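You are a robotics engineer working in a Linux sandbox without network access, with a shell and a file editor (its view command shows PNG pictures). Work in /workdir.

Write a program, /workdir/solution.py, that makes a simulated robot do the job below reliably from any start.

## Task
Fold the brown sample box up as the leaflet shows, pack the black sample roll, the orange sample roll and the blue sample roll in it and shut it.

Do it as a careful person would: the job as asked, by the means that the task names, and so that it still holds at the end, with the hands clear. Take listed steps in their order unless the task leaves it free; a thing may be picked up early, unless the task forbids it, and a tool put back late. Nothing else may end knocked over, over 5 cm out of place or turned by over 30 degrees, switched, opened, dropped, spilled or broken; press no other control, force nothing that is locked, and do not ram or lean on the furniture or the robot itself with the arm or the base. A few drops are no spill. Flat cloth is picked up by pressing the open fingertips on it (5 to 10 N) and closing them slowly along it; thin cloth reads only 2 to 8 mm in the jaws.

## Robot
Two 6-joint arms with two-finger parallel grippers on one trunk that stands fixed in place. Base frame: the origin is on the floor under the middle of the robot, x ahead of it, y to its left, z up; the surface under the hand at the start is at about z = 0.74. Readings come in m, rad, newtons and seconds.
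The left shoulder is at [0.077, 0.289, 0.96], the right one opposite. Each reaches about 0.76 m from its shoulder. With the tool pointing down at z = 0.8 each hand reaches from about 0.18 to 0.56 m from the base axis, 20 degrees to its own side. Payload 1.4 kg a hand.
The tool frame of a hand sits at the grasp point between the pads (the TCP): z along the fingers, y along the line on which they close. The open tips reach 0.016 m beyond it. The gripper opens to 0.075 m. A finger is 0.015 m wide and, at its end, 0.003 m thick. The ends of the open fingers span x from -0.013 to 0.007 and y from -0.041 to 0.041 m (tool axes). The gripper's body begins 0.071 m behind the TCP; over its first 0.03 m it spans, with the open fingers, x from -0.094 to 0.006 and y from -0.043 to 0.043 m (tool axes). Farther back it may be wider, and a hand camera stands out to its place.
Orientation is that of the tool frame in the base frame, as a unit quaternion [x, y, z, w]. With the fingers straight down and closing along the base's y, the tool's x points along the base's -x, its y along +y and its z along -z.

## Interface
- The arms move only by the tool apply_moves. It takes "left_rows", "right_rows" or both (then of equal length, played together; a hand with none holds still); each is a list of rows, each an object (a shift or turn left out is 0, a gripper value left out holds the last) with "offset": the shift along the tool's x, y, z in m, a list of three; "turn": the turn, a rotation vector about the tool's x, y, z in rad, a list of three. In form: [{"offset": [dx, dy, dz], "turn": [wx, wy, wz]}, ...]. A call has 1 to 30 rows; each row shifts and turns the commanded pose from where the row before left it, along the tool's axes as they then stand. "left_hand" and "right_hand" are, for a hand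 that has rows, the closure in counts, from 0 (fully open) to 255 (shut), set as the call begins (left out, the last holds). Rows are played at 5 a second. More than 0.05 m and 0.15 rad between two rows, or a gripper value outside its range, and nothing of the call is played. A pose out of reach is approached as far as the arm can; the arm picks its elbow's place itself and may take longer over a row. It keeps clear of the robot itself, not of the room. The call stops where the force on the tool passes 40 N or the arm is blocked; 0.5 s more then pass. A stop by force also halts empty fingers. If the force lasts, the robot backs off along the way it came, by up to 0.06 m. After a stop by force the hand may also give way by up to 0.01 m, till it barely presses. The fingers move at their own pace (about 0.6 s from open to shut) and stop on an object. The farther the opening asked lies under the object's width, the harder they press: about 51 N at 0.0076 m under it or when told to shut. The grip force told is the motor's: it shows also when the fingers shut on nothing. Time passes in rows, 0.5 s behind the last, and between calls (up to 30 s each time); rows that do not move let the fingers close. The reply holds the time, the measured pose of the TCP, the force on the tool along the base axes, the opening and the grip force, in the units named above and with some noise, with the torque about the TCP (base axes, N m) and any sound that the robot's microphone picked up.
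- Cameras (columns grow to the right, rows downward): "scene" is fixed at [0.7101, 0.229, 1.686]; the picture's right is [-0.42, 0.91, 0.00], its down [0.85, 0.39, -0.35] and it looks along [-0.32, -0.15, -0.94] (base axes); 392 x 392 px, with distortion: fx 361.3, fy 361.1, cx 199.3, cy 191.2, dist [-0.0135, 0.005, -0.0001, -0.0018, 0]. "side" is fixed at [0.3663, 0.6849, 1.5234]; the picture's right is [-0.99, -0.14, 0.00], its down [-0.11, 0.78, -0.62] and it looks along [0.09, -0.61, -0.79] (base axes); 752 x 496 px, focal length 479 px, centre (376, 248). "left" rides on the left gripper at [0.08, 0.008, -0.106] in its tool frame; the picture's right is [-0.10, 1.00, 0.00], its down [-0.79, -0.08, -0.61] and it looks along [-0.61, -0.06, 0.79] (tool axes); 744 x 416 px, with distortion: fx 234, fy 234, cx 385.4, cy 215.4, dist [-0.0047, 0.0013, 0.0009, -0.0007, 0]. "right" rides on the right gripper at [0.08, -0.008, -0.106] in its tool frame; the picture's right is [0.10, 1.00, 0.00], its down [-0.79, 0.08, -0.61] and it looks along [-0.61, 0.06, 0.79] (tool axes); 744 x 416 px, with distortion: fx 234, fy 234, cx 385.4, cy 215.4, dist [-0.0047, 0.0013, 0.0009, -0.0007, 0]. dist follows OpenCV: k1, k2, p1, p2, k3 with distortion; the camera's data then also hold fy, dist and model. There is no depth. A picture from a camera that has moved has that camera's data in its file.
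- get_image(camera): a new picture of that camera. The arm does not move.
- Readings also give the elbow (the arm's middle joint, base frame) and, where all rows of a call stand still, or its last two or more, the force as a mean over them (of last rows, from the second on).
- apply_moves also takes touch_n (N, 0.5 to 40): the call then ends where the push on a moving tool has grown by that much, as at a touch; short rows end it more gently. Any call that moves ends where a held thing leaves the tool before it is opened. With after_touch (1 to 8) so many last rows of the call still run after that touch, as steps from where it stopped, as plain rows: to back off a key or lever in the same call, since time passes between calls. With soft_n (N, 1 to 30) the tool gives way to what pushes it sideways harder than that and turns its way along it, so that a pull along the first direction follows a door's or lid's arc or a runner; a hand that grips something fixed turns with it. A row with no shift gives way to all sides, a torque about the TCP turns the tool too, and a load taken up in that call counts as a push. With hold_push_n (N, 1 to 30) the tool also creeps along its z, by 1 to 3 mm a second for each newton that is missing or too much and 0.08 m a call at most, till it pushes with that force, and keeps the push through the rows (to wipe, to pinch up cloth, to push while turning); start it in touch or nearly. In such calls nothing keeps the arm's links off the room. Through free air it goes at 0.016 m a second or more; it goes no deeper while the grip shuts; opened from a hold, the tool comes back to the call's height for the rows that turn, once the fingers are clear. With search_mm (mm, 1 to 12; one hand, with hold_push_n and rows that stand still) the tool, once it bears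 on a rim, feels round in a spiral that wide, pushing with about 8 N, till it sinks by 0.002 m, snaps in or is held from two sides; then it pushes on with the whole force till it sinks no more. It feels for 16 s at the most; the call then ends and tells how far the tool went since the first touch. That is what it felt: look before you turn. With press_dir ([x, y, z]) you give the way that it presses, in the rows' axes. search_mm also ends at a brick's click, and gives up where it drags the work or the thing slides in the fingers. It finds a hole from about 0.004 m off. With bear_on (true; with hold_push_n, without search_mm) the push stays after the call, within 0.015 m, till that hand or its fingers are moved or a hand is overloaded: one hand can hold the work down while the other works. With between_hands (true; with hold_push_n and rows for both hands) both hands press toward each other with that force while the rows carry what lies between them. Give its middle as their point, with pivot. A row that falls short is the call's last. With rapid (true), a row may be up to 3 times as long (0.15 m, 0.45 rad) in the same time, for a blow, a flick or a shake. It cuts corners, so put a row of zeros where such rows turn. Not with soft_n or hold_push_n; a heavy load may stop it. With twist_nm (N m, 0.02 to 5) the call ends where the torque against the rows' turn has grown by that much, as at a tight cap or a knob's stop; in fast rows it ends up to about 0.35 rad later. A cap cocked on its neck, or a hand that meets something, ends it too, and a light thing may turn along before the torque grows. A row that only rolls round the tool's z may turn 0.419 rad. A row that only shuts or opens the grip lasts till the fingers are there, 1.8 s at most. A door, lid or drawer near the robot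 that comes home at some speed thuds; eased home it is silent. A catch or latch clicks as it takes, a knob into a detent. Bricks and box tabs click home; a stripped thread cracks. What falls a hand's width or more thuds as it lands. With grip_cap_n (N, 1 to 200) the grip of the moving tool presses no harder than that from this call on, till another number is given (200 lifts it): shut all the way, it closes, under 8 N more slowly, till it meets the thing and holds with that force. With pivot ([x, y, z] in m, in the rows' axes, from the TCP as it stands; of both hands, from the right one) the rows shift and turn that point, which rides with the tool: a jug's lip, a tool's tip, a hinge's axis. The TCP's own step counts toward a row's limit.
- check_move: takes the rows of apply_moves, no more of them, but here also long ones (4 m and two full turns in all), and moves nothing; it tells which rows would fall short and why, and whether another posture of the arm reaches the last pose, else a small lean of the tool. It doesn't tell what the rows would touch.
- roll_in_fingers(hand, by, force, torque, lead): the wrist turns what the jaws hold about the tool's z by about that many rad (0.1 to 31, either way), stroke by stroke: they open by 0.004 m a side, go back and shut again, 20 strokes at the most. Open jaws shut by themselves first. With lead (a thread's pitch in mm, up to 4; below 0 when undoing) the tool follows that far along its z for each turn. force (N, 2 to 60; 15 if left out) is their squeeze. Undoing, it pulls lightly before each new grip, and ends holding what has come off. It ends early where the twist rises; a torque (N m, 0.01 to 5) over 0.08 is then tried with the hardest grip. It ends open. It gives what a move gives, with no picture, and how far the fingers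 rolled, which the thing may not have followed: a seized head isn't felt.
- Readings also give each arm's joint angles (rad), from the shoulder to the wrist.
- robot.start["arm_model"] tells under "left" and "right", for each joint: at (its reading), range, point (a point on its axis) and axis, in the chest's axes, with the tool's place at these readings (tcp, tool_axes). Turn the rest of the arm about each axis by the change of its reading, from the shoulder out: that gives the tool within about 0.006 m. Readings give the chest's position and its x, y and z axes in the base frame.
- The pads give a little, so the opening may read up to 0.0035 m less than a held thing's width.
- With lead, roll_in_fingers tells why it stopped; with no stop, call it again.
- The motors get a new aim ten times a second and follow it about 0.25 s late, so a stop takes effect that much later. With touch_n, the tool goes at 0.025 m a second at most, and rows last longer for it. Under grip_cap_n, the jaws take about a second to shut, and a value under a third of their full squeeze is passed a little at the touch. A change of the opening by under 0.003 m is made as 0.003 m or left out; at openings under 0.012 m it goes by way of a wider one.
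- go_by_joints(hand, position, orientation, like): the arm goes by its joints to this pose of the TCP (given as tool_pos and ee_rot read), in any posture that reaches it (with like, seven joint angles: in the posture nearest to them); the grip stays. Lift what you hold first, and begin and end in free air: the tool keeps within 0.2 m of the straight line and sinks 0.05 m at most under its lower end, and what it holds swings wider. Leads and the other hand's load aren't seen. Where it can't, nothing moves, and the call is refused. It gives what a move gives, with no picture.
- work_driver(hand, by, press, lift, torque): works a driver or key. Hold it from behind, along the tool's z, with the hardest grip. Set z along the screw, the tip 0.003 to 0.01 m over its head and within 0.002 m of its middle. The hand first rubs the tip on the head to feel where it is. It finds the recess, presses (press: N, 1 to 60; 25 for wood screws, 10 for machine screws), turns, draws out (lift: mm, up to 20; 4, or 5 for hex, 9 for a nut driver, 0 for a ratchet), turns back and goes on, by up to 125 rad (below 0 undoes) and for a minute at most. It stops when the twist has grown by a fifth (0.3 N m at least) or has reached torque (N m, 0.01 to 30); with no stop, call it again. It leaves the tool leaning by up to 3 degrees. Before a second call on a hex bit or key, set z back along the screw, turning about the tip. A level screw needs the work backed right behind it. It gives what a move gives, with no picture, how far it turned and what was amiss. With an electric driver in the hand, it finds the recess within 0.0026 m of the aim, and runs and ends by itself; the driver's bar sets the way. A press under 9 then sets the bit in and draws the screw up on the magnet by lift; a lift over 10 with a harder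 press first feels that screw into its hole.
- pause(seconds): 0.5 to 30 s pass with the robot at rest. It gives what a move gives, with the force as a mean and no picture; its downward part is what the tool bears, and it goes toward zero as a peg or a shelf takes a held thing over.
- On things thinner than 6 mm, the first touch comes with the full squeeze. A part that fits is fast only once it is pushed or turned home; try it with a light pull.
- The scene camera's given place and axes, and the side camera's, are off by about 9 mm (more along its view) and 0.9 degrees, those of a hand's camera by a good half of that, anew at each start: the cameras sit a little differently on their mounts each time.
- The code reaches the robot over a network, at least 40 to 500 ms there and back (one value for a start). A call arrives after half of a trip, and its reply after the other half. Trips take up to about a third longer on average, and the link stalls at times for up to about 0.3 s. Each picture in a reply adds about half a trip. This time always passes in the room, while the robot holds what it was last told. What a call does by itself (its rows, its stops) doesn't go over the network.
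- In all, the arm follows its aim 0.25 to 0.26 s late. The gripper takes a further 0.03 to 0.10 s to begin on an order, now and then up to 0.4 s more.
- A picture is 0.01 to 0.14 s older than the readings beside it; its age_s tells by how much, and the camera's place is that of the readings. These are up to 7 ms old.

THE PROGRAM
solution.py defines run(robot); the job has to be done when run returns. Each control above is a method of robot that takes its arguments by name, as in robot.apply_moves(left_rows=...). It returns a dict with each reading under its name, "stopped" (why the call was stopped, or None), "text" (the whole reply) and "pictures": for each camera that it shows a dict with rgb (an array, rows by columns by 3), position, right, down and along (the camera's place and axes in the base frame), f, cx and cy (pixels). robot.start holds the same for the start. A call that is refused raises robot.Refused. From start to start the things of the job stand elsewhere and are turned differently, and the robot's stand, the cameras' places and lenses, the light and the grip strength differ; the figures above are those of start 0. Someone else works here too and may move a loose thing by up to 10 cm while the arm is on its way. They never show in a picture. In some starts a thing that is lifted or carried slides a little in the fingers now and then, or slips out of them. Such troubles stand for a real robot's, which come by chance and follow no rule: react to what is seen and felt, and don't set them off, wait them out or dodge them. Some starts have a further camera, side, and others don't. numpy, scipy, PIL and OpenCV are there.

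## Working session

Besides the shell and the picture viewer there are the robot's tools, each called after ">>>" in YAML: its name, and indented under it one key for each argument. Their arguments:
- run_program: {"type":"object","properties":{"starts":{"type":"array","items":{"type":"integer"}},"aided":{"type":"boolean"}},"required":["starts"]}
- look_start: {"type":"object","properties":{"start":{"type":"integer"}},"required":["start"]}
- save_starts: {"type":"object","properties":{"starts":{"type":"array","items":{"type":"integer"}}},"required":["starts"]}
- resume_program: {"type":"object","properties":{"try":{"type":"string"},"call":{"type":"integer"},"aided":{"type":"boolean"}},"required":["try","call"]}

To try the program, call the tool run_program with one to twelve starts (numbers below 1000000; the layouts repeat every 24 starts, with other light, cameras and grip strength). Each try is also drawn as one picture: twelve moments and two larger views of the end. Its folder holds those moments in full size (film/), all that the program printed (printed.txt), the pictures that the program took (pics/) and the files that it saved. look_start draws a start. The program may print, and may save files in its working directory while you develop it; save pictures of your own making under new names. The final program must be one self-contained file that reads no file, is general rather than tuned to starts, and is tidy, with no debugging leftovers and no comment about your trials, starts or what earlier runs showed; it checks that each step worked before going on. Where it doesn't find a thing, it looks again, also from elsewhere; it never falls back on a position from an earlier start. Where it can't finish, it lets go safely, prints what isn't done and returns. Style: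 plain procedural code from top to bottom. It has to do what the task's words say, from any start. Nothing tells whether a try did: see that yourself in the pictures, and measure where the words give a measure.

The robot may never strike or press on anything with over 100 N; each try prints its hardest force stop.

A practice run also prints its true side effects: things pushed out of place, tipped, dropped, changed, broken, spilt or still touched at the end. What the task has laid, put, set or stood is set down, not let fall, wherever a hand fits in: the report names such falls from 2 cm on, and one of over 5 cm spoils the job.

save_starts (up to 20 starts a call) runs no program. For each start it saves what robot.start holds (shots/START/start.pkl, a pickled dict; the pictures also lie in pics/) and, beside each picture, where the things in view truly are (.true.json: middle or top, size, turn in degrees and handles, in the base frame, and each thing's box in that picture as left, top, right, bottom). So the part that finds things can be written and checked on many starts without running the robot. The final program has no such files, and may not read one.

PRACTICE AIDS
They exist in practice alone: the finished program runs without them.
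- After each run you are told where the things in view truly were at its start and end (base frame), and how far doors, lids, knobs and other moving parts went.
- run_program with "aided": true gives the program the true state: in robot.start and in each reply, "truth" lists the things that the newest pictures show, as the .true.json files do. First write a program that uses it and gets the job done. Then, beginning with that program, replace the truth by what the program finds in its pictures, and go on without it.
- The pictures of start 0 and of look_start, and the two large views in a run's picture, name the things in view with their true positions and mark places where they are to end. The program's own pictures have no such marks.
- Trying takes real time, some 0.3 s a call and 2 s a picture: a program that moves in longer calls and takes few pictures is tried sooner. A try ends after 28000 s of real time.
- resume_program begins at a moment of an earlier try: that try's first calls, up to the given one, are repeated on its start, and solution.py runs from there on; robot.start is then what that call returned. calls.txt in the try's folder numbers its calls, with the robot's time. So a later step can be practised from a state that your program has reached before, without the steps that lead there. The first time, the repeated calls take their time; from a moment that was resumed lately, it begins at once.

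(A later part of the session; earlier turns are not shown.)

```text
truly, at the end (base frame, m): brown sample box middle [0.395, -0.006, 0.741], turned 4.0 degrees; black sample roll middle [0.392, 0.03, 0.755], turned 63.0 degrees; brown sample box inside top [0.395, -0.005, 0.743], turned 4.0 degrees; brown sample box left front ear middle [0.342, -0.093, 0.76], turned to 89.5 degrees (shut 90.0, open 0.0); brown sample box wall top middle [0.4, -0.09, 0.78], turned to 80.1 degrees (shut 90.0, open 0.0); brown sample box left back ear middle [0.33, 0.073, 0.76], turned to 89.9 degrees (shut 90.0, open 0.0); brown sample box front wall middle [0.4, -0.093, 0.761], turned to 89.3 degrees (shut 90.0, open 0.0); brown sample box back wall middle [0.389, 0.081, 0.761], turned to 87.0 degrees (shut 90.0, open 0.0); brown sample box inner wall middle [0.4, -0.086, 0.762], turned to 98.7 degrees (shut 90.0, open 0.0); brown sample box lid flap middle [0.4, -0.081, 0.766], turned to 86.7 degrees (shut 90.0, open 0.0); brown sample box right back ear middle [0.449, 0.081, 0.76], turned to 89.4 degrees (shut 90.0, open 0.0); brown sample box right front ear middle [0.458, -0.086, 0.76], turned to 89.5 degrees (shut 90.0, open 0.0); brown sample box left side middle [0.314, -0.011, 0.761], turned to 90.2 degrees (shut 90.0, open 0.0); brown sample box left lid wing middle [0.317, -0.007, 0.766], turned to 87.2 degrees (shut 90.0, open 0.0); brown sample box lid middle [0.394, 0.001, 0.78], turned to 92.5 degrees (shut 90.0, open 0.0)
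truly, parts that move: brown sample box left side turns from 90 (shut) to 0 (open) degrees: 0 at the start, -0.1 to 149.9 on the way, 90.2 at the end; brown sample box left back ear turns from 90 (shut) to 0 (open) degrees: 0 at the start, -36.8 to 150.2 on the way, 89.9 at the end; brown sample box left front ear turns from 90 (shut) to 0 (open) degrees: 0 at the start, -36.1 to 145.1 on the way, 89.5 at the end; brown sample box back wall turns from 90 (shut) to 0 (open) degrees: -0 at the start, -0 to 90.7 on the way, 87 at the end; brown sample box front wall turns from 90 (shut) to 0 (open) degrees: -0 at the start, -1.6 to 90.9 on the way, 89.3 at the end; brown sample box wall top turns from 90 (shut) to 0 (open) degrees: 0 at the start, 0 to 98.5 on the way, 80.1 at the end; brown sample box left lid wing turns from 90 (shut) to 0 (open) degrees: 0 at the start, 0 to 145.3 on the way, 87.2 at the end; brown sample box inner wall turns from 90 (shut) to 0 (open) degrees: 0 at the start, 0 to 109.2 on the way, 98.7 at the end
To fold the lid's wings in did not work at once.
END step 15 t1295 LS90 RS90?/92 LFE90 RFE90 LBE90 RBE89 FW89 WT80/78 IW99 BW87 LID92? FL87 LW87 RW87?

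start 71: the program ran to its end; ended at 1615 s after 869 calls; force stops 1, the hardest at 65 N; side effects: orange sample roll was let fall 4 cm into its place; blue sample roll was let fall 3 cm into its place; picture: runs/071_start71/film.png
truly, at the start (base frame, m): brown sample box middle [0.423, 0.093, 0.741], turned 11.0 degrees; black sample roll middle [0.576, -0.22, 0.752], turned 167.0 degrees; brown sample box inside top [0.422, 0.094, 0.743], turned 11.0 degrees; orange sample roll middle [0.312, -0.102, 0.752], turned -48.0 degrees; blue sample roll middle [0.411, -0.192, 0.752], turned 87.0 degrees; brown sample box left side middle [0.324, 0.073, 0.741], turned to 0.0 degrees (shut 90.0, open 0.0); brown sample box left back ear middle [0.304, 0.175, 0.741], turned to 0.0 degrees (shut 90.0, open 0.0); brown sample box left front ear middle [0.346, -0.032, 0.741], turned to 0.0 degrees (shut 90.0, open 0.0); brown sample box inner wall middle [0.453, -0.055, 0.741], turned to 0.0 degrees (shut 90.0, open 0.0); brown sample box wall top middle [0.448, -0.033, 0.741], turned to 0.0 degrees (shut 90.0, open 0.0); brown sample box back wall middle [0.402, 0.196, 0.741], turned to -0.0 degrees (shut 90.0, open 0.0); brown sample box front wall middle [0.444, -0.011, 0.741], turned to -0.0 degrees (shut 90.0, open 0.0); brown sample box left lid wing middle [0.292, 0.279, 0.741], turned to 0.0 degrees (shut 90.0, open 0.0); brown sample box lid middle [0.382, 0.295, 0.741], turned to 0.0 degrees (shut 90.0, open 0.0); brown sample box right side middle [0.521, 0.113, 0.741], turned to 0.0 degrees (shut 90.0, open 0.0); brown sample box right front ear middle [0.542, 0.008, 0.741], turned to 0.0 degrees (shut 90.0, open 0.0)
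truly, at the end (base frame, m): brown sample box middle [0.402, -0.086, 0.741], turned 3.0 degrees; black sample roll middle [0.397, -0.054, 0.755], turned 67.0 degrees; brown sample box inside top [0.402, -0.084, 0.743], turned 3.0 degrees; orange sample roll middle [0.42, -0.123, 0.755], turned -53.0 degrees; blue sample roll middle [0.364, -0.139, 0.755], turned 89.0 degrees; brown sample box wall top middle [0.408, -0.205, 0.765], turned to 55.1 degrees (shut 90.0, open 0.0); brown sample box left front ear middle [0.348, -0.173, 0.761], turned to 86.5 degrees (shut 90.0, open 0.0); brown sample box inner wall middle [0.407, -0.188, 0.777], turned to 66.9 degrees (shut 90.0, open 0.0); brown sample box front wall middle [0.407, -0.188, 0.752], turned to 31.8 degrees (shut 90.0, open 0.0); brown sample box right front ear middle [0.465, -0.167, 0.761], turned to 85.8 degrees (shut 90.0, open 0.0); brown sample box left side middle [0.32, -0.09, 0.761], turned to 88.5 degrees (shut 90.0, open 0.0); brown sample box lid flap middle [0.399, -0.043, 0.934], turned to 37.2 degrees (shut 90.0, open 0.0); brown sample box left lid wing middle [0.32, -0.022, 0.847], turned to 86.0 degrees (shut 90.0, open 0.0); brown sample box right side middle [0.483, -0.081, 0.761], turned to 88.7 degrees (shut 90.0, open 0.0); brown sample box lid middle [0.397, -0.004, 0.849], turned to 55.9 degrees (shut 90.0, open 0.0); brown sample box left back ear middle [0.337, -0.005, 0.761], turned to 87.7 degrees (shut 90.0, open 0.0)
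truly, parts that move: brown sample box left side turns from 90 (shut) to 0 (open) degrees: 0 at the start, -0.1 to 149.6 on the way, 88.5 at the end; brown sample box left back ear turns from 90 (shut) to 0 (open) degrees: 0 at the start, -35.5 to 150.4 on the way, 87.7 at the end; brown sample box left front ear turns from 90 (shut) to 0 (open) degrees: 0 at the start, -34.8 to 145 on the way, 86.5 at the end; brown sample box inner wall turns from 90 (shut) to 0 (open) degrees: 0 at the start, 0 to 112.7 on the way, 66.9 at the end; brown sample box wall top turns from 90 (shut) to 0 (open) degrees: 0 at the start, 0 to 98.4 on the way, 55.1 at the end; brown sample box back wall turns from 90 (shut) to 0 (open) degrees: -0 at the start, -4.8 to 90.7 on the way, 53.6 at the end; brown sample box front wall turns from 90 (shut) to 0 (open) degrees: -0 at the start, -0.6 to 90.9 on the way, 31.8 at the end; brown sample box left lid wing turns from 90 (shut) to 0 (open) degrees: 0 at the start, 0 to 144 on the way, 86 at the end
Trouble when trying to roll the inner wall over: the left hand did not get where it was sent
To fold the lid's wings in did not work at once.
Trouble when trying to pack the black roll: the black roll is not where it should be
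To shut the lid did not work at once.
Trouble when trying to shut the lid: stopped in row 1 (right hand): the force on the tool passed its limit at 65 N (the readings are from after the st
To shut the lid did not work at once.
To shut the lid did not work at once.
The job is not done: I could not shut the lid, nor any step after that.
END step 15 t1615 LS88 RS89/96 LFE86/90 RFE86/90 LBE88/86 RBE89? FW32/82 WT55/78 IW67/100 BW54/58 LID56 FL37/78 LW86/88 RW86?/95
```

```bash
cd /workdir; cut -c1-170 runs/071_start62/out.txt | sed -n '/== 1 /,$p'; echo; cut -c1-170 runs/071_start68/out.txt
```

```text
9 t8 == 1 find the rolls a0 cpu7:  box[496,73,6] e[-6,-1,0]
  see_roll 12 orange [413,-167,723] e [8,4,-16]
  see_roll 15 orange [411,-170,730] e [6,1,-9]
18 t26  pick_roll orange  box[496,73,6] e[-6,-1,0]
29 t39  set_roll_down  box[496,73,6] e[-6,-1,0]
  see_roll 32 black [602,-168,730] e [12,1,-9]
  see_roll 36 black [600,-171,734] e [10,-2,-5]
39 t52  pick_roll black  box[496,73,6] e[-6,-1,0]
50 t65  set_roll_down  box[496,73,6] e[-6,-1,0]
  see_roll 53 blue [711,-116,736] e [14,3,-3]
  see_roll 57 blue [708,-116,740] e [11,3,0]
60 t79  pick_roll blue  box[496,73,6] e[-6,-1,0]
71 t94  set_roll_down  box[496,73,6] e[-6,-1,0]
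  locate black [540,-325,740] e [-3,-7,0]
  locate orange [385,-325,740] e [-6,-6,0]
  locate blue [465,-365,740] e [-3,-4,0]
75 t97 == 2 move the rolls out of the way a0 cpu9:  box[496,73,6] e[-6,-1,0]
86 t116  push_blank  box[444,70,18] e[4,-3,1] tip[97,137,68] w0.0 F[1,0,-2]
96 t129  push_blank  box[423,64,28] e[4,-1,0] tip[105,183,66] w0.0 F[-1,0,-2]
   | 107 ap  heard: thud, thud, thud, thud
107 t150  hold_down  box[473,321,117] e[-53,-246,-87] tip[-154,-47,-44] w0.0 F[-1,0,-1]
Trouble when trying to fold the side walls up: the blank is not where it should be
115 t164  let_all_go  box[473,321,117] e[-53,-246,-87]
Trouble when trying to fold the side walls up: no camera shows the box
123 t182  let_all_go  box[473,321,117] e[-53,-246,-87]
Trouble when trying to fold the side walls up: no camera shows the box
131 t193  let_all_go  box[473,321,117] e[-53,-246,-87]
Trouble when trying to fold the side walls up: no camera shows the box
The job is not done: I could not fold the side walls up, nor any step after that.
139 t204  let_all_go  box[473,321,117] e[-53,-246,-87]
END step 3 t207 

3 t8  survey  box[494,133,18] e[-8,8,-2]
6 t8 ready  box[494,133,18] e[-4,0,-2]
  locate black [450,-125,740] e [-1,13,0]
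  locate orange [665,-95,740] e [-6,6,0]
  locate blue [530,-125,740] e [-4,7,0]
9 t8 == 1 find the rolls a0 cpu7:  box[494,133,18] e[-4,0,-2]
  see_roll 12 black [457,-138,727] e [6,0,-12]
Trouble when trying to move the rolls out of the way: the black roll is not where it should be
20 t26  let_all_go  box[494,133,18] e[-4,0,-2]
23 t30  survey  box[494,133,18] e[-4,1,-2]
  locate black [500,-185,740] e [-4,13,0]
  locate orange [665,-95,740] e [-6,6,0]
  locate blue [530,-125,740] e [-4,7,0]
  see_roll 29 black [508,-196,731] e [4,2,-9]
  see_roll 33 black [508,-195,734] e [4,3,-6]
36 t44  pick_roll black  box[494,133,18] e[-4,1,-2]
47 t56  set_roll_down  box[494,133,18] e[-4,1,-2]
  see_roll 50 blue [546,-130,731] e [12,2,-8]
  see_roll 54 blue [546,-131,733] e [12,1,-7]
57 t68  pick_roll blue  box[494,133,18] e[-4,1,-2]
68 t80  set_roll_down  box[494,133,18] e[-4,1,-2]
  see_roll 71 orange [683,-90,732] e [12,11,-8]
  see_roll 74 orange [671,-100,738] e [0,1,-1]
Trouble when trying to move the rolls out of the way: the orange roll has moved
78 t92  let_all_go  box[494,133,18] e[-4,1,-2]
81 t98  survey  box[494,133,18] e[-4,1,-2]
  locate black [485,-305,740] e [-8,16,0]
  locate orange [665,-95,740] e [-6,6,0]
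  locate blue [375,-305,740] e [-5,13,0]
  see_roll 87 orange [685,-98,732] e [14,3,-7]
  see_roll 91 orange [666,-100,741] e [-5,1,2]
Trouble when trying to move the rolls out of the way: the orange roll has moved
95 t113  let_all_go  box[494,133,18] e[-4,1,-2]
98 t119  survey  box[494,133,18] e[-4,1,-1]
  locate black [485,-305,740] e [-8,16,0]
  locate orange [665,-95,740] e [-6,6,0]
  locate blue [375,-305,740] e [-5,13,0]
  see_roll 104 orange [684,-94,732] e [12,7,-7]
  see_roll 108 orange [664,-103,741] e [-7,-2,2]
Trouble when trying to move the rolls out of the way: the orange roll has moved
The job is not done: I could not move the rolls out of the way, nor any step after that.
112 t135  let_all_go  box[494,133,18] e[-4,1,-1]
END step 2 t141 
```

```bash
cd /workdir; cut -c1-170 runs/071_start71/out.txt | sed -n '/== 6 /,/== 9 /p'; echo; cut -c1-170 runs/071_start58/out.txt | sed -n '/== 8 /,/== 11 /p;/== 14 /,$p'
```

```text
290 t551 == 6 raise the front wall a0 cpu33: LS83 RS89 LFE86 RFE85 LBE90 RBE89 FW29/33 box[387,26,12] e[0,4,-1]
300 t567  take LS LS93/84 box[390,27,13] e[-8,-10,3] tip[-78,30,17] w2.5 F[-1,1,4]
305 t586  let_go  box[392,26,13] e[-4,-7,4] tip[-81,31,60] w30.1 F[1,-3,-2]
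305 t586  square_sides  box[392,26,13] e[-4,-7,4]
314 t597  take RS  box[393,26,12] e[1,-17,4] tip[82,31,20] w2.2 F[-2,1,1]
315 t600  carry_for  box[397,113,6] e[6,-8,4] tip[79,28,20] w2.2 F[1,-4,3]
318 t602  let_go  box[397,113,6] e[3,-12,4] tip[85,30,58] w30.1 F[3,-2,-1]
324 t613  hold_down  box[397,113,6] e[4,-6,5] tip[-8,34,-1] w0.0 F[1,0,24]
342 t636  push_inner_wall_down LFE90/86 RFE90/84 FW90/30 WT98/-1 IW56/-0 box[397,113,6] e[4,5,0] tip[-38,-90,13] w44.3 F[-3,-1,5]
   | 347 ap  left hand out of reach, approached as far as the arm can: row 4 (row 4: the arm would meet the other arm; short by 0.008 m and 0.07 rad)
   | 350 ap  left hand out of reach, approached as far as the arm can: row 1 (row 1: the arm would meet the other arm; short by 0.014 m and 0.122 rad)
Trouble when trying to roll the inner wall over: the left hand did not get where it was sent
357 t656  let_all_go WT70/73 IW108 box[397,113,7] e[4,5,-1]
360 t663  survey WT70/82 box[397,113,7] e[4,0,-1]
363 t672  overlook WT70/77 box[397,113,7] e[-3,-14,4] tip[6,-37,126] w74.4 F[-2,3,0]
363 t672 == 7 roll the inner wall over a1 cpu41: LS90 RS90 LFE90 RFE90 LBE90 RBE89 FW90 WT70/79 IW108/100 box[397,113,7] e[-3,-14,4]
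374 t690  take floor WT69/79 IW111/100 box[398,113,7] e[0,4,-1] tip[1,-83,18] w8.4 F[-1,-1,0]
377 t694  carry_for WT69/79 IW111/100 box[410,103,2] e[5,2,-2] tip[-1,-82,19] w8.4 F[0,1,0]
389 t710  take FL WT69/79 IW111/100 FL15/-0 box[411,90,1] tilt24 e[4,7,-1] tip[0,299,-2] w1.9 F[1,1,-1]
397 t751  overbend WT68/79 IW112/100 BW59/1 LID4/-4 FL2/-0 box[416,108,0] e[-1,-3,0] tip[8,193,208] w1.9 F[3,3,5]
400 t753   LOOK False q[0.44] WT69/79 IW111/100 BW57/36 LID3/10 box[416,108,0] e[-1,-3,0] tip[-22,205,224] w25.1 F[1,-1,-2]
400 t753  let_go WT69/79 IW111/100 BW57/36 LID3/10 box[416,108,0] e[-1,-3,0] tip[-22,205,224] w25.1 F[1,-1,-2]
403 t758  overlook WT69/79 IW112/100 BW39 box[416,108,0] e[10,-5,5] tip[-51,89,193] w75.0 F[-1,1,-1]
403 t758 == 8 raise the back wall a0 cpu46: LS90 RS90 LFE90 RFE90 LBE90 RBE89 FW90 WT69/79 IW112/100 BW39 FL4? box[416,108,0] e[10,-5,5]
406 t766  carry_for WT68/79 IW112/100 BW35/40 box[413,51,32] e[2,4,-2] tip[-1,-83,20] w8.4 F[-1,0,0]
416 t780  take RW WT69/79 IW111/100 BW40 RW10/1 box[412,51,32] e[6,-1,1] tip[92,217,110] w1.9 F[-1,1,1]
421 t820  overbend WT68/79 IW112/100 BW52/41 FL-2/3 RW90/1 box[414,53,29] e[4,-3,4] tip[86,162,158] w1.9 F[3,-1,1]
424 t822  let_go WT68/79 IW112/100 BW39/45 LID-0/-7 RW86/88 box[414,53,29] e[13,0,4] tip[65,187,172] w25.1 F[1,-1,-2]
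427 t829  overlook WT68/79 IW112/100 BW40/45 LID-0/-6 LW1/-7 box[414,53,29] e[9,-5,4] tip[1,93,185] w75.0 F[-1,2,-1]
430 t838  carry_for WT68/79 IW112/100 BW39/45 LID-0/-6 LW1/-7 box[412,53,-18] e[3,2,-2] tip[-2,-82,18] w8.4 F[0,0,1]
440 t852  take LW WT68/79 IW112/100 LW10/-0 box[412,53,-18] e[3,5,1] tip[-94,217,112] w2.2 F[0,1,1]
445 t860  overbend WT68/79 IW112/100 BW47/43 LW60/-0 box[414,53,-20] e[1,5,3] tip[-73,193,143] w2.2 F[-1,-1,1]
448 t863  let_go WT68/79 IW112/100 BW42/39 LW55/59 box[414,53,-20] e[16,7,4] tip[-110,191,177] w25.1 F[0,0,-1]
451 t868  overlook WT68/79 IW112/100 box[414,53,-20] e[12,-8,5] tip[-42,106,189] w74.7 F[-3,1,-1]
454 t876  carry_for WT68/79 IW112/100 BW34/38 box[438,28,12] e[2,2,-2] tip[0,-82,21] w8.4 F[-6,-2,2]
464 t890  take LW WT68/79 IW112/100 BW39 LW67/57 box[433,28,12] e[10,5,2] tip[-83,209,120] w2.2 F[1,0,0]
469 t929  overbend WT68/79 IW112/100 BW46/40 LW86/57 box[437,28,13] tilt3 e[6,5,1] tip[-75,180,144] w1.9 F[5,-3,0]
472 t931  let_go WT68/79 IW112/100 BW36/40 LW83 box[437,28,13] e[19,7,4] tip[-84,203,176] w25.1 F[-1,-1,-3]
475 t938  overlook WT68/79 IW112/100 box[438,28,13] e[18,-6,4] tip[-36,103,181] w74.7 F[-1,1,-1]
477 t941  overlook WT68/79 IW112/100 box[438,28,13] e[16,-7,4] tip[-37,91,178] w74.7 F[0,1,0]
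479 t945  overlook WT68/79 IW112/100 box[438,28,13] e[16,-4,4] tip[-21,120,176] w74.7 F[1,0,1]
To fold the lid's wings in did not work at once.
489 t958  take LW WT68/79 IW112/100 LW93/82 box[440,29,12] e[10,5,3] tip[-76,208,121] w2.2 F[0,0,-1]
494 t996  overbend WT68/79 IW112/100 LW90/82 box[442,28,13] e[8,6,2] tip[-74,206,125] w1.9 F[2,1,-1]
497 t998  let_go WT68/79 IW112/100 LW86/89 box[442,28,13] e[13,9,2] tip[-82,232,156] w25.1 F[-4,-1,-2]
500 t1008  overlook WT68/79 IW112/100 box[443,29,12] e[16,-6,4] tip[-32,86,177] w75.0 F[0,1,0]
502 t1010  overlook WT68/79 IW112/100 box[443,29,12] e[16,-7,4] tip[-31,75,169] w75.0 F[2,-1,0]
504 t1015  overlook WT68/79 IW112/100 BW40 box[443,29,12] e[14,-5,5] tip[-18,120,171] w75.0 F[1,-1,0]
504 t1015 == 9 fold the lid's wings in a1 cpu74: LS90 RS90/92 LFE90 RFE90 LBE90? RBE89? FW90 WT68/79 IW112/100 BW40 LW86 RW86/88 box[443,29,12] e[14,-5,5]

395 t810 == 8 raise the back wall a0 cpu39: LS88 RS90 LFE90 RFE90 LBE89/87 RBE89/87 FW90 WT79 IW102/100 BW42/38 box[399,48,12] e[-4,-5,-4]
398 t818  carry_for BW38/40 box[403,45,30] e[0,10,0] tip[-1,-85,21] w8.6 F[-2,1,0]
408 t833  take RW LID-2/1 RW10/1 box[402,45,30] e[-19,-11,-3] tip[92,216,110] w2.2 F[-1,0,0]
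413 t874  overbend BW49/40 RW91/1 box[398,43,30] e[-15,-9,-3] tip[84,193,139] w1.9 F[2,0,-1]
416 t877  let_go BW43/45 RW84/90 box[398,43,30] e[-6,-1,-2] tip[69,205,171] w25.0 F[0,-1,-2]
419 t885  overlook  box[398,42,30] e[-4,-3,-4] tip[-8,93,191] w74.9 F[0,2,-1]
422 t895  carry_for  box[415,47,-19] e[0,8,-1] tip[-2,-83,19] w8.6 F[1,1,0]
433 t911  take LW LW10/1 box[414,45,-20] e[-16,-5,-4] tip[-94,215,113] w2.2 F[-1,1,0]
438 t920  overbend BW50/43 LID2/-2 LW59/1 box[414,45,-20] e[-16,-5,-4] tip[-86,189,144] w1.9 F[-3,-1,1]
441 t922  let_go BW46/40 LID0/6 box[414,45,-20] e[-15,0,-3] tip[-95,189,180] w25.0 F[0,0,-2]
444 t929  overlook BW46/39 box[414,45,-20] e[-1,-3,-3] tip[-57,84,201] w74.9 F[-2,2,0]
447 t938  carry_for BW37/40 RW84/78 box[426,45,11] e[2,10,-1] tip[-2,-85,20] w8.6 F[-1,0,0]
458 t954  take LW BW43 LW67/58 box[425,45,11] e[-7,-8,-4] tip[-83,204,126] w2.2 F[0,0,0]
463 t993  overbend BW51/42 LW90/58 box[427,45,11] e[-9,-8,-4] tip[-75,178,148] w1.9 F[1,0,-1]
466 t996  let_go BW44/42 box[427,45,11] e[-6,-6,-4] tip[-80,190,185] w25.0 F[0,0,-2]
469 t1003  overlook  box[427,45,11] e[0,-4,-3] tip[-45,87,195] w74.9 F[-3,5,-2]
471 t1006  overlook  box[427,45,11] e[2,-3,-3] tip[-42,86,193] w74.9 F[-1,0,0]
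471 t1006 == 9 fold the lid's wings in a0 cpu60: LS88 RS90 LFE90 RFE90 LBE89 RBE89? FW90 WT79 IW102/100 BW44/41 LW87/85 RW84?/87 box[427,45,11] e[2,-3,-3]
481 t1021  take FL FL14/-0 box[427,45,11] e[-5,-5,-2] tip[-1,241,146] w1.9 F[0,0,0]
486 t1060  overbend FL84/-0 box[426,45,12] e[-4,-5,-3] tip[-4,239,153] w1.9 F[0,1,-1]
489 t1063  let_go  box[426,45,12] e[-5,-2,-3] tip[-23,208,166] w25.0 F[3,-1,-2]
492 t1068  overlook  box[426,45,12] e[-7,0,-4] tip[1,136,192] w74.9 F[3,-2,1]
492 t1068 == 10 fold the lid's flap in a0 cpu63: LS88 RS90/92 LFE90 RFE90 LBE89? RBE89? FW90 WT79 IW102/100 BW41/39 FL82 LW87 RW84 box[426,45,12] e[-7,0,-4]
495 t1075  carry_for BW38 box[400,-2,7] e[3,7,-2] tip[-1,-83,17] w8.6 F[1,1,-1]
507 t1094  push_lid BW92/39 LID30/1 box[399,-2,6] e[-23,1,-3] tip[0,24,144] w0.0 F[-3,3,0]
509 t1131  leave_lid BW48/39 LID14/1 box[399,-3,6] e[-23,2,-3]
512 t1136  overlook  box[399,-3,6] e[3,-4,-3] tip[-76,83,226] w74.9 F[2,-1,2]
512 t1136 == 11 stand the lid up a0 cpu66: LS88 RS90/92 LFE90 RFE90 LBE89 RBE89? FW90 WT79 IW102/100 BW48 LID14/12 FL82 LW87 RW84?/85 box[399,-3,6] e[3,-4,-3]
602 t1267 == 14 pack the blue roll a0 cpu70: LS88 RS90?/92 LFE90 RFE90? LBE89 RBE89? FW89 WT79 IW100 BW45 LID13 FL82 LW87 RW84/86 box[400,-7,5] e[-2,5,-1]
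621 t1294  push_lid BW90/48 LID46/12 RW77/85 box[402,-16,5] e[-18,12,-4] tip[3,-7,122] w0.0 F[-2,8,16]
622 t1300  leave_lid BW49 LID23/12 RW77/85 box[402,-16,5] e[-18,12,-4]
629 t1313  overlook RW77/85 box[402,-16,5] e[1,2,-3] tip[-69,83,234] w74.9 F[0,1,1]
To shut the lid did not work at once.
633 t1324  overlook RW77/85 box[402,-16,5] e[-3,10,-1] tip[-53,-40,230] w74.9 F[0,-1,-1]
633 t1324  clear_walls RW77/85 box[402,-16,5] e[-3,10,-1]
651 t1351  push_lid BW92/51 LID47/22 RW76/83 box[415,-29,1] e[-23,22,2] tip[12,-16,123] w0.0 F[-4,9,17]
652 t1356  leave_lid BW49/51 LID24/22 RW76/83 box[412,-28,3] e[-20,21,0]
659 t1370  overlook RW76/83 box[412,-28,3] e[2,0,-3] tip[-78,89,234] w74.9 F[1,0,1]
To shut the lid did not work at once.
663 t1379  overlook  box[412,-28,3] e[-2,7,0] tip[-117,-71,230] w74.9 F[1,1,0]
663 t1379  clear_walls  box[412,-28,3] e[-2,7,0]
682 t1406  push_lid BW91/50 LID47/24 RW75/81 box[414,-34,3] e[-16,9,-3] tip[3,-8,122] w0.0 F[-2,8,15]
683 t1411  leave_lid BW49 LID24 RW76/81 box[413,-34,3] e[-15,9,-3]
690 t1425  overlook RW76/81 box[413,-34,3] e[5,-4,-2] tip[-130,87,231] w74.4 F[0,-1,2]
To shut the lid did not work at once.
694 t1436  overlook RW76/81 box[413,-34,3] e[-1,9,-1] tip[-51,-45,232] w74.9 F[-2,-1,0]
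694 t1436  clear_walls RW76/81 box[413,-34,3] e[-1,9,-1]
712 t1462  push_lid BW91/50 LID47/24 box[415,-40,3] e[-16,9,-3] tip[3,-9,122] w0.0 F[-2,8,14]
713 t1466  leave_lid BW49 LID25 box[414,-40,3] e[-15,9,-3]
720 t1480  overlook  box[414,-40,3] e[2,-1,-3] tip[-111,140,233] w74.9 F[2,0,0]
To shut the lid did not work at once.
The job is not done: I could not shut the lid, nor any step after that.
END step 15 t1485 LS88 RS88?/91 LFE90 RFE90 LBE89 RBE89? FW89 WT79 IW100 BW49 LID25 FL81 LW87 RW75/79
```

View /workdir/runs/071_start62/film.png

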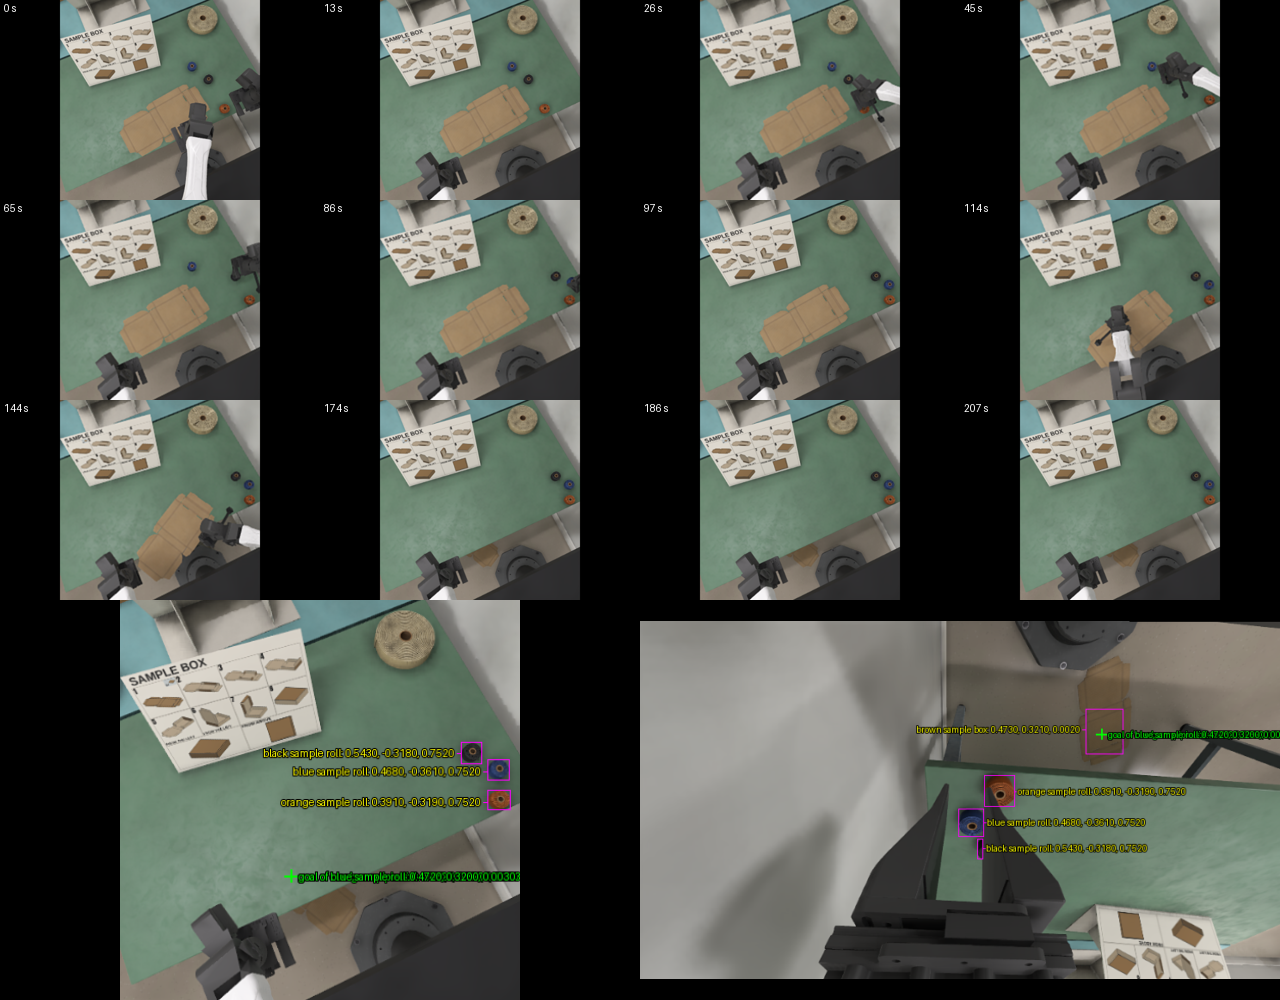

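```bash
cd /workdir && wc -l src/*.py && cat mk && cat exp/i3.py && cat src/a_arm.py
```

```text
   316 src/a_arm.py
   124 src/b_box.py
   297 src/c_see.py
   291 src/d_look.py
   444 src/e_fold.py
   128 src/f_front.py
   262 src/g_lid.py
   173 src/h_rolls.py
    91 src/i_run.py
    89 src/z_dev.py
  2215 total
#!/usr/bin/env python3
# ./mk EXP [RUN[:START] STEP]   (EXP: - = overlay only, final = no overlay)
import sys,glob,base64,pickle
src=''.join(open(f).read() for f in sorted(glob.glob('/workdir/src/[a-y]_*.py')))
st=''
if len(sys.argv)>2:
    a=sys.argv[2].split(':'); d=glob.glob(f'/workdir/runs/{int(a[0]):03d}_'+('start'+a[1] if a[1:] else '*'))[0]; S=pickle.load(open(f'{d}/state_{sys.argv[3]}.pkl','rb'))
    st=base64.b64encode(pickle.dumps(S)).decode(); print('resume',d.split('/')[-1],S[0])
if sys.argv[1]!='final':
    src+='\nSTATE=%r\n'%st+open('/workdir/src/z_dev.py').read()
    if sys.argv[1]!='-': src+=open(f'/workdir/exp/{sys.argv[1]}.py').read()
compile(src,'s','exec'); open('/workdir/solution.py','w').write(src)
ATTEMPTS = 4; DEV.tmax = 1900
"""Fold a mailer box from its flat blank, pack three rolls in it and shut it."""
from types import SimpleNamespace

import cv2
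import numpy as np
from scipy import ndimage
from scipy.spatial.transform import Rotation

TABLE = 0.74
X, Y, Z = np.eye(3)
TIP = np.array([0, 0, 0.016])
SIGN = {'left': 1, 'right': -1}
OTHER = {'left': 'right', 'right': 'left'}

now = SimpleNamespace()


class Stuck(Exception):
    """A step of the job cannot be done."""


# ------------------------------------------------------------------ poses, as 4 x 4 matrices

def sin(degrees):
    return np.sin(np.radians(degrees))


def cos(degrees):
    return np.cos(np.radians(degrees))


def heading(degrees):
    return np.array([cos(degrees), sin(degrees), 0])


def pose_of(position, axes=np.eye(3)):
    pose = np.eye(4)
    pose[:3, :3], pose[:3, 3] = axes, position
    return pose


def shift(x, y=None, z=None):
    return pose_of(x if y is None else (x, y, z))


def spin(axis, degrees, about=(0, 0, 0)):
    axes = Rotation.from_rotvec(np.radians(degrees) * np.asarray(axis)).as_matrix()
    return pose_of(about - axes @ about, axes)


def inverse(pose):
    return np.linalg.inv(pose)


def carried(pose, points):
    """Points given in a pose's frame, in the outer frame. The pose may be an array of poses."""
    points = np.asarray(points, float)
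    place = pose[..., :3, 3] if points.ndim == 1 else pose[..., None, :3, 3]
    return points @ np.swapaxes(pose[..., :3, :3], -1, -2) + place


def turn_between(a, b):
    return Rotation.from_matrix(b[:3, :3] @ a[:3, :3].T).as_rotvec()


def blend(a, b, part):
    axes = Rotation.from_rotvec(turn_between(a, b) * part).as_matrix() @ a[:3, :3]
    return pose_of(a[:3, 3] + (b[:3, 3] - a[:3, 3]) * part, axes)


def lying_at(places):
    """Poses flat on the table at these places, which are x, y and yaw."""
    places = np.asarray(places, float)
    poses, yaw = np.tile(np.eye(4), (*places.shape[:-1], 1, 1)), places[..., 2]
    poses[..., 0, 0], poses[..., 0, 1], poses[..., 1, 0], poses[..., 1, 1] = cos(yaw), -sin(yaw), sin(yaw), cos(yaw)
    poses[..., :2, 3], poses[..., 2, 3] = places[..., :2], TABLE
    return poses


def place_of(pose):
    return np.stack([pose[..., 0, 3], pose[..., 1, 3], np.degrees(np.arctan2(pose[..., 1, 0], pose[..., 0, 0]))], -1)


def distance(places, place):
    way = places - place
    return np.hypot(way[..., 0], way[..., 1]) + 0.003 * np.abs(way[..., 2])


def grid(*ranges):
    return np.stack(np.meshgrid(*ranges, indexing='ij'), -1).reshape(-1, len(ranges))


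def downward(yaw, pitch=0, roll=0):
    """Fingers down, camera looking along yaw. Pitch leads the tips away from the camera, roll to the tool's +y."""
    return spin(Z, yaw) @ spin(X, roll) @ spin(Y, 180 - pitch)


def leaning(yaw, toward, lean):
    """Fingers down, then the wrist leant toward a heading."""
    return spin(heading(toward + 90), lean) @ downward(yaw)


def tip_at(point, turn, tip=TIP):
    return shift(point) @ turn @ shift(-np.asarray(tip))


# ------------------------------------------------------------------ charts of the table

CELL, MAP_SHAPE, MAP_CORNER = 0.005, (170, 280), np.array([0.05, -0.6])
CELLS = grid(*[MAP_CORNER[i] + CELL * np.arange(MAP_SHAPE[i]) for i in (0, 1)], [TABLE])


def on_map(chart, points):
    cells = np.clip((points[..., :2] - MAP_CORNER) / CELL + 0.5, 0, np.subtract(MAP_SHAPE, 1)).astype(int)
    return chart[cells[..., 0], cells[..., 1]]


def apart(points):
    """How far points are from what stands at the back of the table, which leans away from the robot."""
    return on_map(now.apart, points - 0.36 * X * (points[..., 2:] - TABLE))


# ------------------------------------------------------------------ the arms' reach

JOINT_LOW = np.array([-2.583, -1.536, 0.035, -1.536, 0.035, -2.059])
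JOINT_HIGH = np.array([3.019, 2.059, 3.054, 1.536, 3.107, 2.059])
JOINT_STIFFNESS = np.array([80, 80, 80, 10, 10, 10])
UPPER_ARM, FOREARM, FOREARM_BEND, WRIST_LINK = 0.264, np.hypot(0.245, 0.06), np.arctan2(0.06, 0.245), 0.074
WRIST = np.array([-0.044, 0, -0.1663])
HULL = np.array([(x, y, z) for x in (-0.094, 0.006) for y in (-0.043, 0.043) for z in (-0.071, -0.101)]
                + [(0.095, y, -0.094) for y in (-0.02, 0.02)] + [(-0.052, y, -0.032) for y in (-0.013, 0.013)])
HAND_BALLS = np.array([(0, 0, 0), (-0.02, 0, -0.04), (-0.07, 0, -0.085), (-0.02, 0, -0.085), (0.08, 0, -0.106),
                       (-0.044, 0, -0.13), WRIST])
BALL_SIZES = np.array([0.02, 0.04, 0.05, 0.05, 0.03, 0.05, 0.06, 0.055, 0.05, 0.06])


def arm_base(hand):
    return np.array([0.06, 0.3 * SIGN[hand], 0.96])


def posture(hand, pose):
    """Joint angles for tool poses, the length of arm to spare, and the middles of balls that cover the arm."""
    wrist = carried(pose, WRIST) - arm_base(hand)
    swing = np.arctan2(wrist[..., 1], wrist[..., 0])
    out = np.stack([np.cos(swing), np.sin(swing), 0 * swing], -1)
    axes = pose[..., :3, :3] * [-1, 1, -1]
    along = np.einsum('...i,...ij->...j', out, axes)
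    across = np.einsum('...i,...ij->...j', np.cross(Z, out), axes)
    lean = np.arctan2(along[..., 2], axes[..., 2, 2])
    far = np.hypot(wrist[..., 0], wrist[..., 1]) - 0.02 + WRIST_LINK * np.sin(lean)
    high = wrist[..., 2] + WRIST_LINK * np.cos(lean)
    span = np.hypot(far, high)
    corner = (UPPER_ARM ** 2 + span ** 2 - FOREARM ** 2) / (2 * UPPER_ARM * span)
    shoulder = np.arctan2(far, high) - np.arccos(np.clip(corner, -1, 1))
    elbow_far, elbow_high = UPPER_ARM * np.sin(shoulder), UPPER_ARM * np.cos(shoulder)
    slope = np.arctan2(elbow_high - high, far - elbow_far) + FOREARM_BEND
    sign = SIGN[hand]
    angles = np.stack([-sign * swing, shoulder, slope - shoulder + np.pi / 2, lean - slope + np.pi / 2,
                       np.pi / 2 - sign * np.arcsin(np.clip(across[..., 2], -1, 1)),
                       sign * np.arctan2(across[..., 0], across[..., 1])], -1)
    elbow = arm_base(hand) + out * (elbow_far[..., None] + 0.02) + Z * elbow_high[..., None]
    knuckle = arm_base(hand) + out * (far[..., None] + 0.02) + Z * high[..., None]
    balls = np.concatenate([carried(pose, HAND_BALLS), np.stack([knuckle, (knuckle + elbow) / 2, elbow], -2)], -2)
    return angles, UPPER_ARM + FOREARM - span, balls


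def tool_pose(hand, angles):
    swing, shoulder, elbow, lean, side, roll = np.degrees(angles)
    sign = SIGN[hand]
    return (shift(arm_base(hand)) @ spin(Z, -sign * swing) @ shift(0.02, 0, 0) @ spin(Y, shoulder)
            @ shift(0, 0, UPPER_ARM) @ spin(Y, elbow - 90) @ shift(0.245, 0, 0.06) @ spin(Y, lean - 90)
            @ shift(0, 0, -WRIST_LINK) @ spin(X, sign * (side - 90)) @ spin(Z, sign * roll) @ spin(Y, 180)
            @ shift(-WRIST))


def ease(hand, pose, balls_near=None):
    """How easily the arm stands at these poses: 1 with room all round, under 0 not at all."""
    angles, spare, balls = posture(hand, pose)
    hull, wrist, tip = [carried(pose, part) for part in (HULL, WRIST, TIP)]
    chest = np.minimum(np.maximum(hull[..., 0] - 0.195, hull[..., 2] - 0.95).min(-1),
                       np.maximum(wrist[..., 0] - 0.215, wrist[..., 2] - 0.975))
    lowest = np.minimum(hull[..., 2].min(-1), wrist[..., 2] - 0.07)
    margins = [(np.minimum(angles - JOINT_LOW, JOINT_HIGH - angles).min(-1) - 0.05) / 0.3, (spare - 0.004) / 0.04,
               chest / 0.04, (lowest - TABLE - 0.003) / 0.02, (apart(balls[..., :7, :]) - BALL_SIZES[:7]).min(-1) / 0.02,
               np.where(tip[..., 2] < TABLE, (on_map(now.inside, tip) - 0.012) / 0.02, 1)]
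    if balls_near is not None:
        margins.append(gap_between(balls, balls_near) / 0.03)
    return np.minimum(np.min(margins, 0), 1)


def gap_between(balls, others):
    """Least gap between an arm's balls and others, which are rows of x, y, z and size."""
    between = np.linalg.norm(balls[..., None, :] - others[..., None, :, :3], axis=-1)
    return (between - BALL_SIZES[:, None] - others[..., None, :, 3]).min((-1, -2))


def arm_balls(hand, poses):
    balls = posture(hand, poses)[2]
    return np.concatenate([balls, 0 * balls[..., :1] + BALL_SIZES[:, None]], -1)


def clearance(tools, width, points):
    """Least gap between the gripper, at each of these poses, and the points."""
    x, y, z = np.moveaxis(carried(inverse(tools), points), -1, 0)
    y, up = np.abs(y) - width / 2, TIP[2] - z
    back = 0.0025 + np.maximum(0.18 * up, 0.43 * up - 0.0075)
    finger = np.max([x - 0.007, (-0.005 - up - x) * 0.7, -0.052 - x, -y, y - back, -up, up - 0.09], 0)
    body = np.max([x - 0.008, -0.094 - x, y + width / 2 - 0.045, 0.083 - up], 0)
    camera = np.max([x - 0.1, -x, y + width / 2 - 0.025, 0.1 - up, up - 0.15], 0)
    return np.min([finger, body, camera], 0).min(-1)


def give(hand, pose, point=TIP):
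    """Each joint's turn for each newton with which a point of the tool pushes."""
    angles = posture(hand, pose)[0]
    here = carried(tool_pose(hand, angles), point)
    levers = np.array([carried(tool_pose(hand, angles + nudge), point) - here for nudge in np.eye(6) * 1e-6]) / 1e-6
    return levers / JOINT_STIFFNESS[:, None]


def loaded(hand, pose, force, point=TIP):
    """The command under which the soft arm, standing at pose, pushes with this force."""
    return tool_pose(hand, posture(hand, pose)[0] + give(hand, pose, point) @ force)


# ------------------------------------------------------------------ moving

def reading(hand):
    axes = Rotation.from_quat(now.reply[hand + '_ee_rot']).as_matrix()
    return pose_of(now.reply[hand + '_tool_pos'], axes)


def opening(hand):
    return now.reply[hand + '_opening']


def rows_to(start, goal, step, turn_step):
    turn = start[:3, :3].T @ turn_between(start, goal)
    way = goal[:3, 3] - start[:3, 3]
    count = int(np.ceil(max(np.linalg.norm(way) / step, np.linalg.norm(turn) / turn_step, 1e-6)))
    return [{'offset': (way @ blend(start, goal, i / count)[:3, :3] / count).tolist(),
             'turn': (turn / count).tolist()} for i in range(count)]


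def within_reach(hand, pose):
    angles, spare, _ = posture(hand, pose)
    return min(np.minimum(angles - JOINT_LOW, JOINT_HIGH - angles).min() - 0.02, 10 * spare - 0.01)


def relax(hand):
    """Make the pose at which the tool stands its command. Beside the other arm that has to wait."""
    now.command[hand] = reading(hand)
    try:
        now.reply = now.robot.go_by_joints(hand=hand, position=list(now.reply[hand + '_tool_pos']),
                                           orientation=list(now.reply[hand + '_ee_rot']),
                                           like=list(now.reply[hand + '_joint angles']))
        now.astray.discard(hand)
    except now.robot.Refused:
        now.astray.add(hand)


def play(hand, rows, **options):
    """Play rows. False if they led out of reach; Stuck if the robot stopped them."""
    now.reply = now.robot.apply_moves(**{hand + '_rows': rows}, **options)
    now.clicked |= 'click' in now.reply['text']
    if now.reply['stopped']:
        now.command, now.astray = {each: reading(each) for each in SIGN}, set()
        raise Stuck(now.reply['stopped'])
    if 'out of reach' in now.reply['text']:
        relax(hand)
        return False
    return True


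def move(hand, *poses, step=0.03, turn_step=0.14, **options):
    """Lead the command through these poses, as far as they are within reach."""
    rows, least = [], min(within_reach(hand, now.command[hand]) - 0.01, 0)
    for pose in poses:
        if within_reach(hand, pose) < least:
            break
        rows += rows_to(now.command[hand], pose, step, turn_step)
        now.command[hand] = pose
    for first in range(0, len(rows), 30):
        if not play(hand, rows[first:first + 30], **options):
            break


def jaws(hand, width, squeeze=200):
    return {hand + '_hand': int(np.clip(round(255 * (1 - width / 0.075)), 0, 255)), 'grip_cap_n': squeeze}


def set_jaws(hand, width, squeeze=200, rows=2):
    play(hand, [{'offset': [0, 0, 0]}] * rows, **jaws(hand, width, squeeze))


def wait(seconds):
    now.reply = now.robot.pause(seconds=seconds)


def trailed(hand, pose, most):
    """The command that should bring the tool to pose if it goes on trailing as now, under a load of most newtons."""
    lag = posture(hand, now.command[hand])[0] - posture(hand, reading(hand))[0]
    force = np.linalg.lstsq(give(hand, pose) * JOINT_STIFFNESS[:, None], lag * JOINT_STIFFNESS, rcond=None)[0]
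    return tool_pose(hand, posture(hand, pose)[0] + lag * most / max(np.linalg.norm(force), most))


def correct(hand, pose, most=12, times=2):
    for _ in range(times):
        read = reading(hand)
        if np.linalg.norm(pose[:3, 3] - read[:3, 3]) > 0.0012 or np.linalg.norm(turn_between(read, pose)) > 0.015:
            move(hand, trailed(hand, pose, most), step=0.015)


def settle(hand, pose, most=12):
    move(hand, pose, step=0.018)
    correct(hand, pose, most)
```

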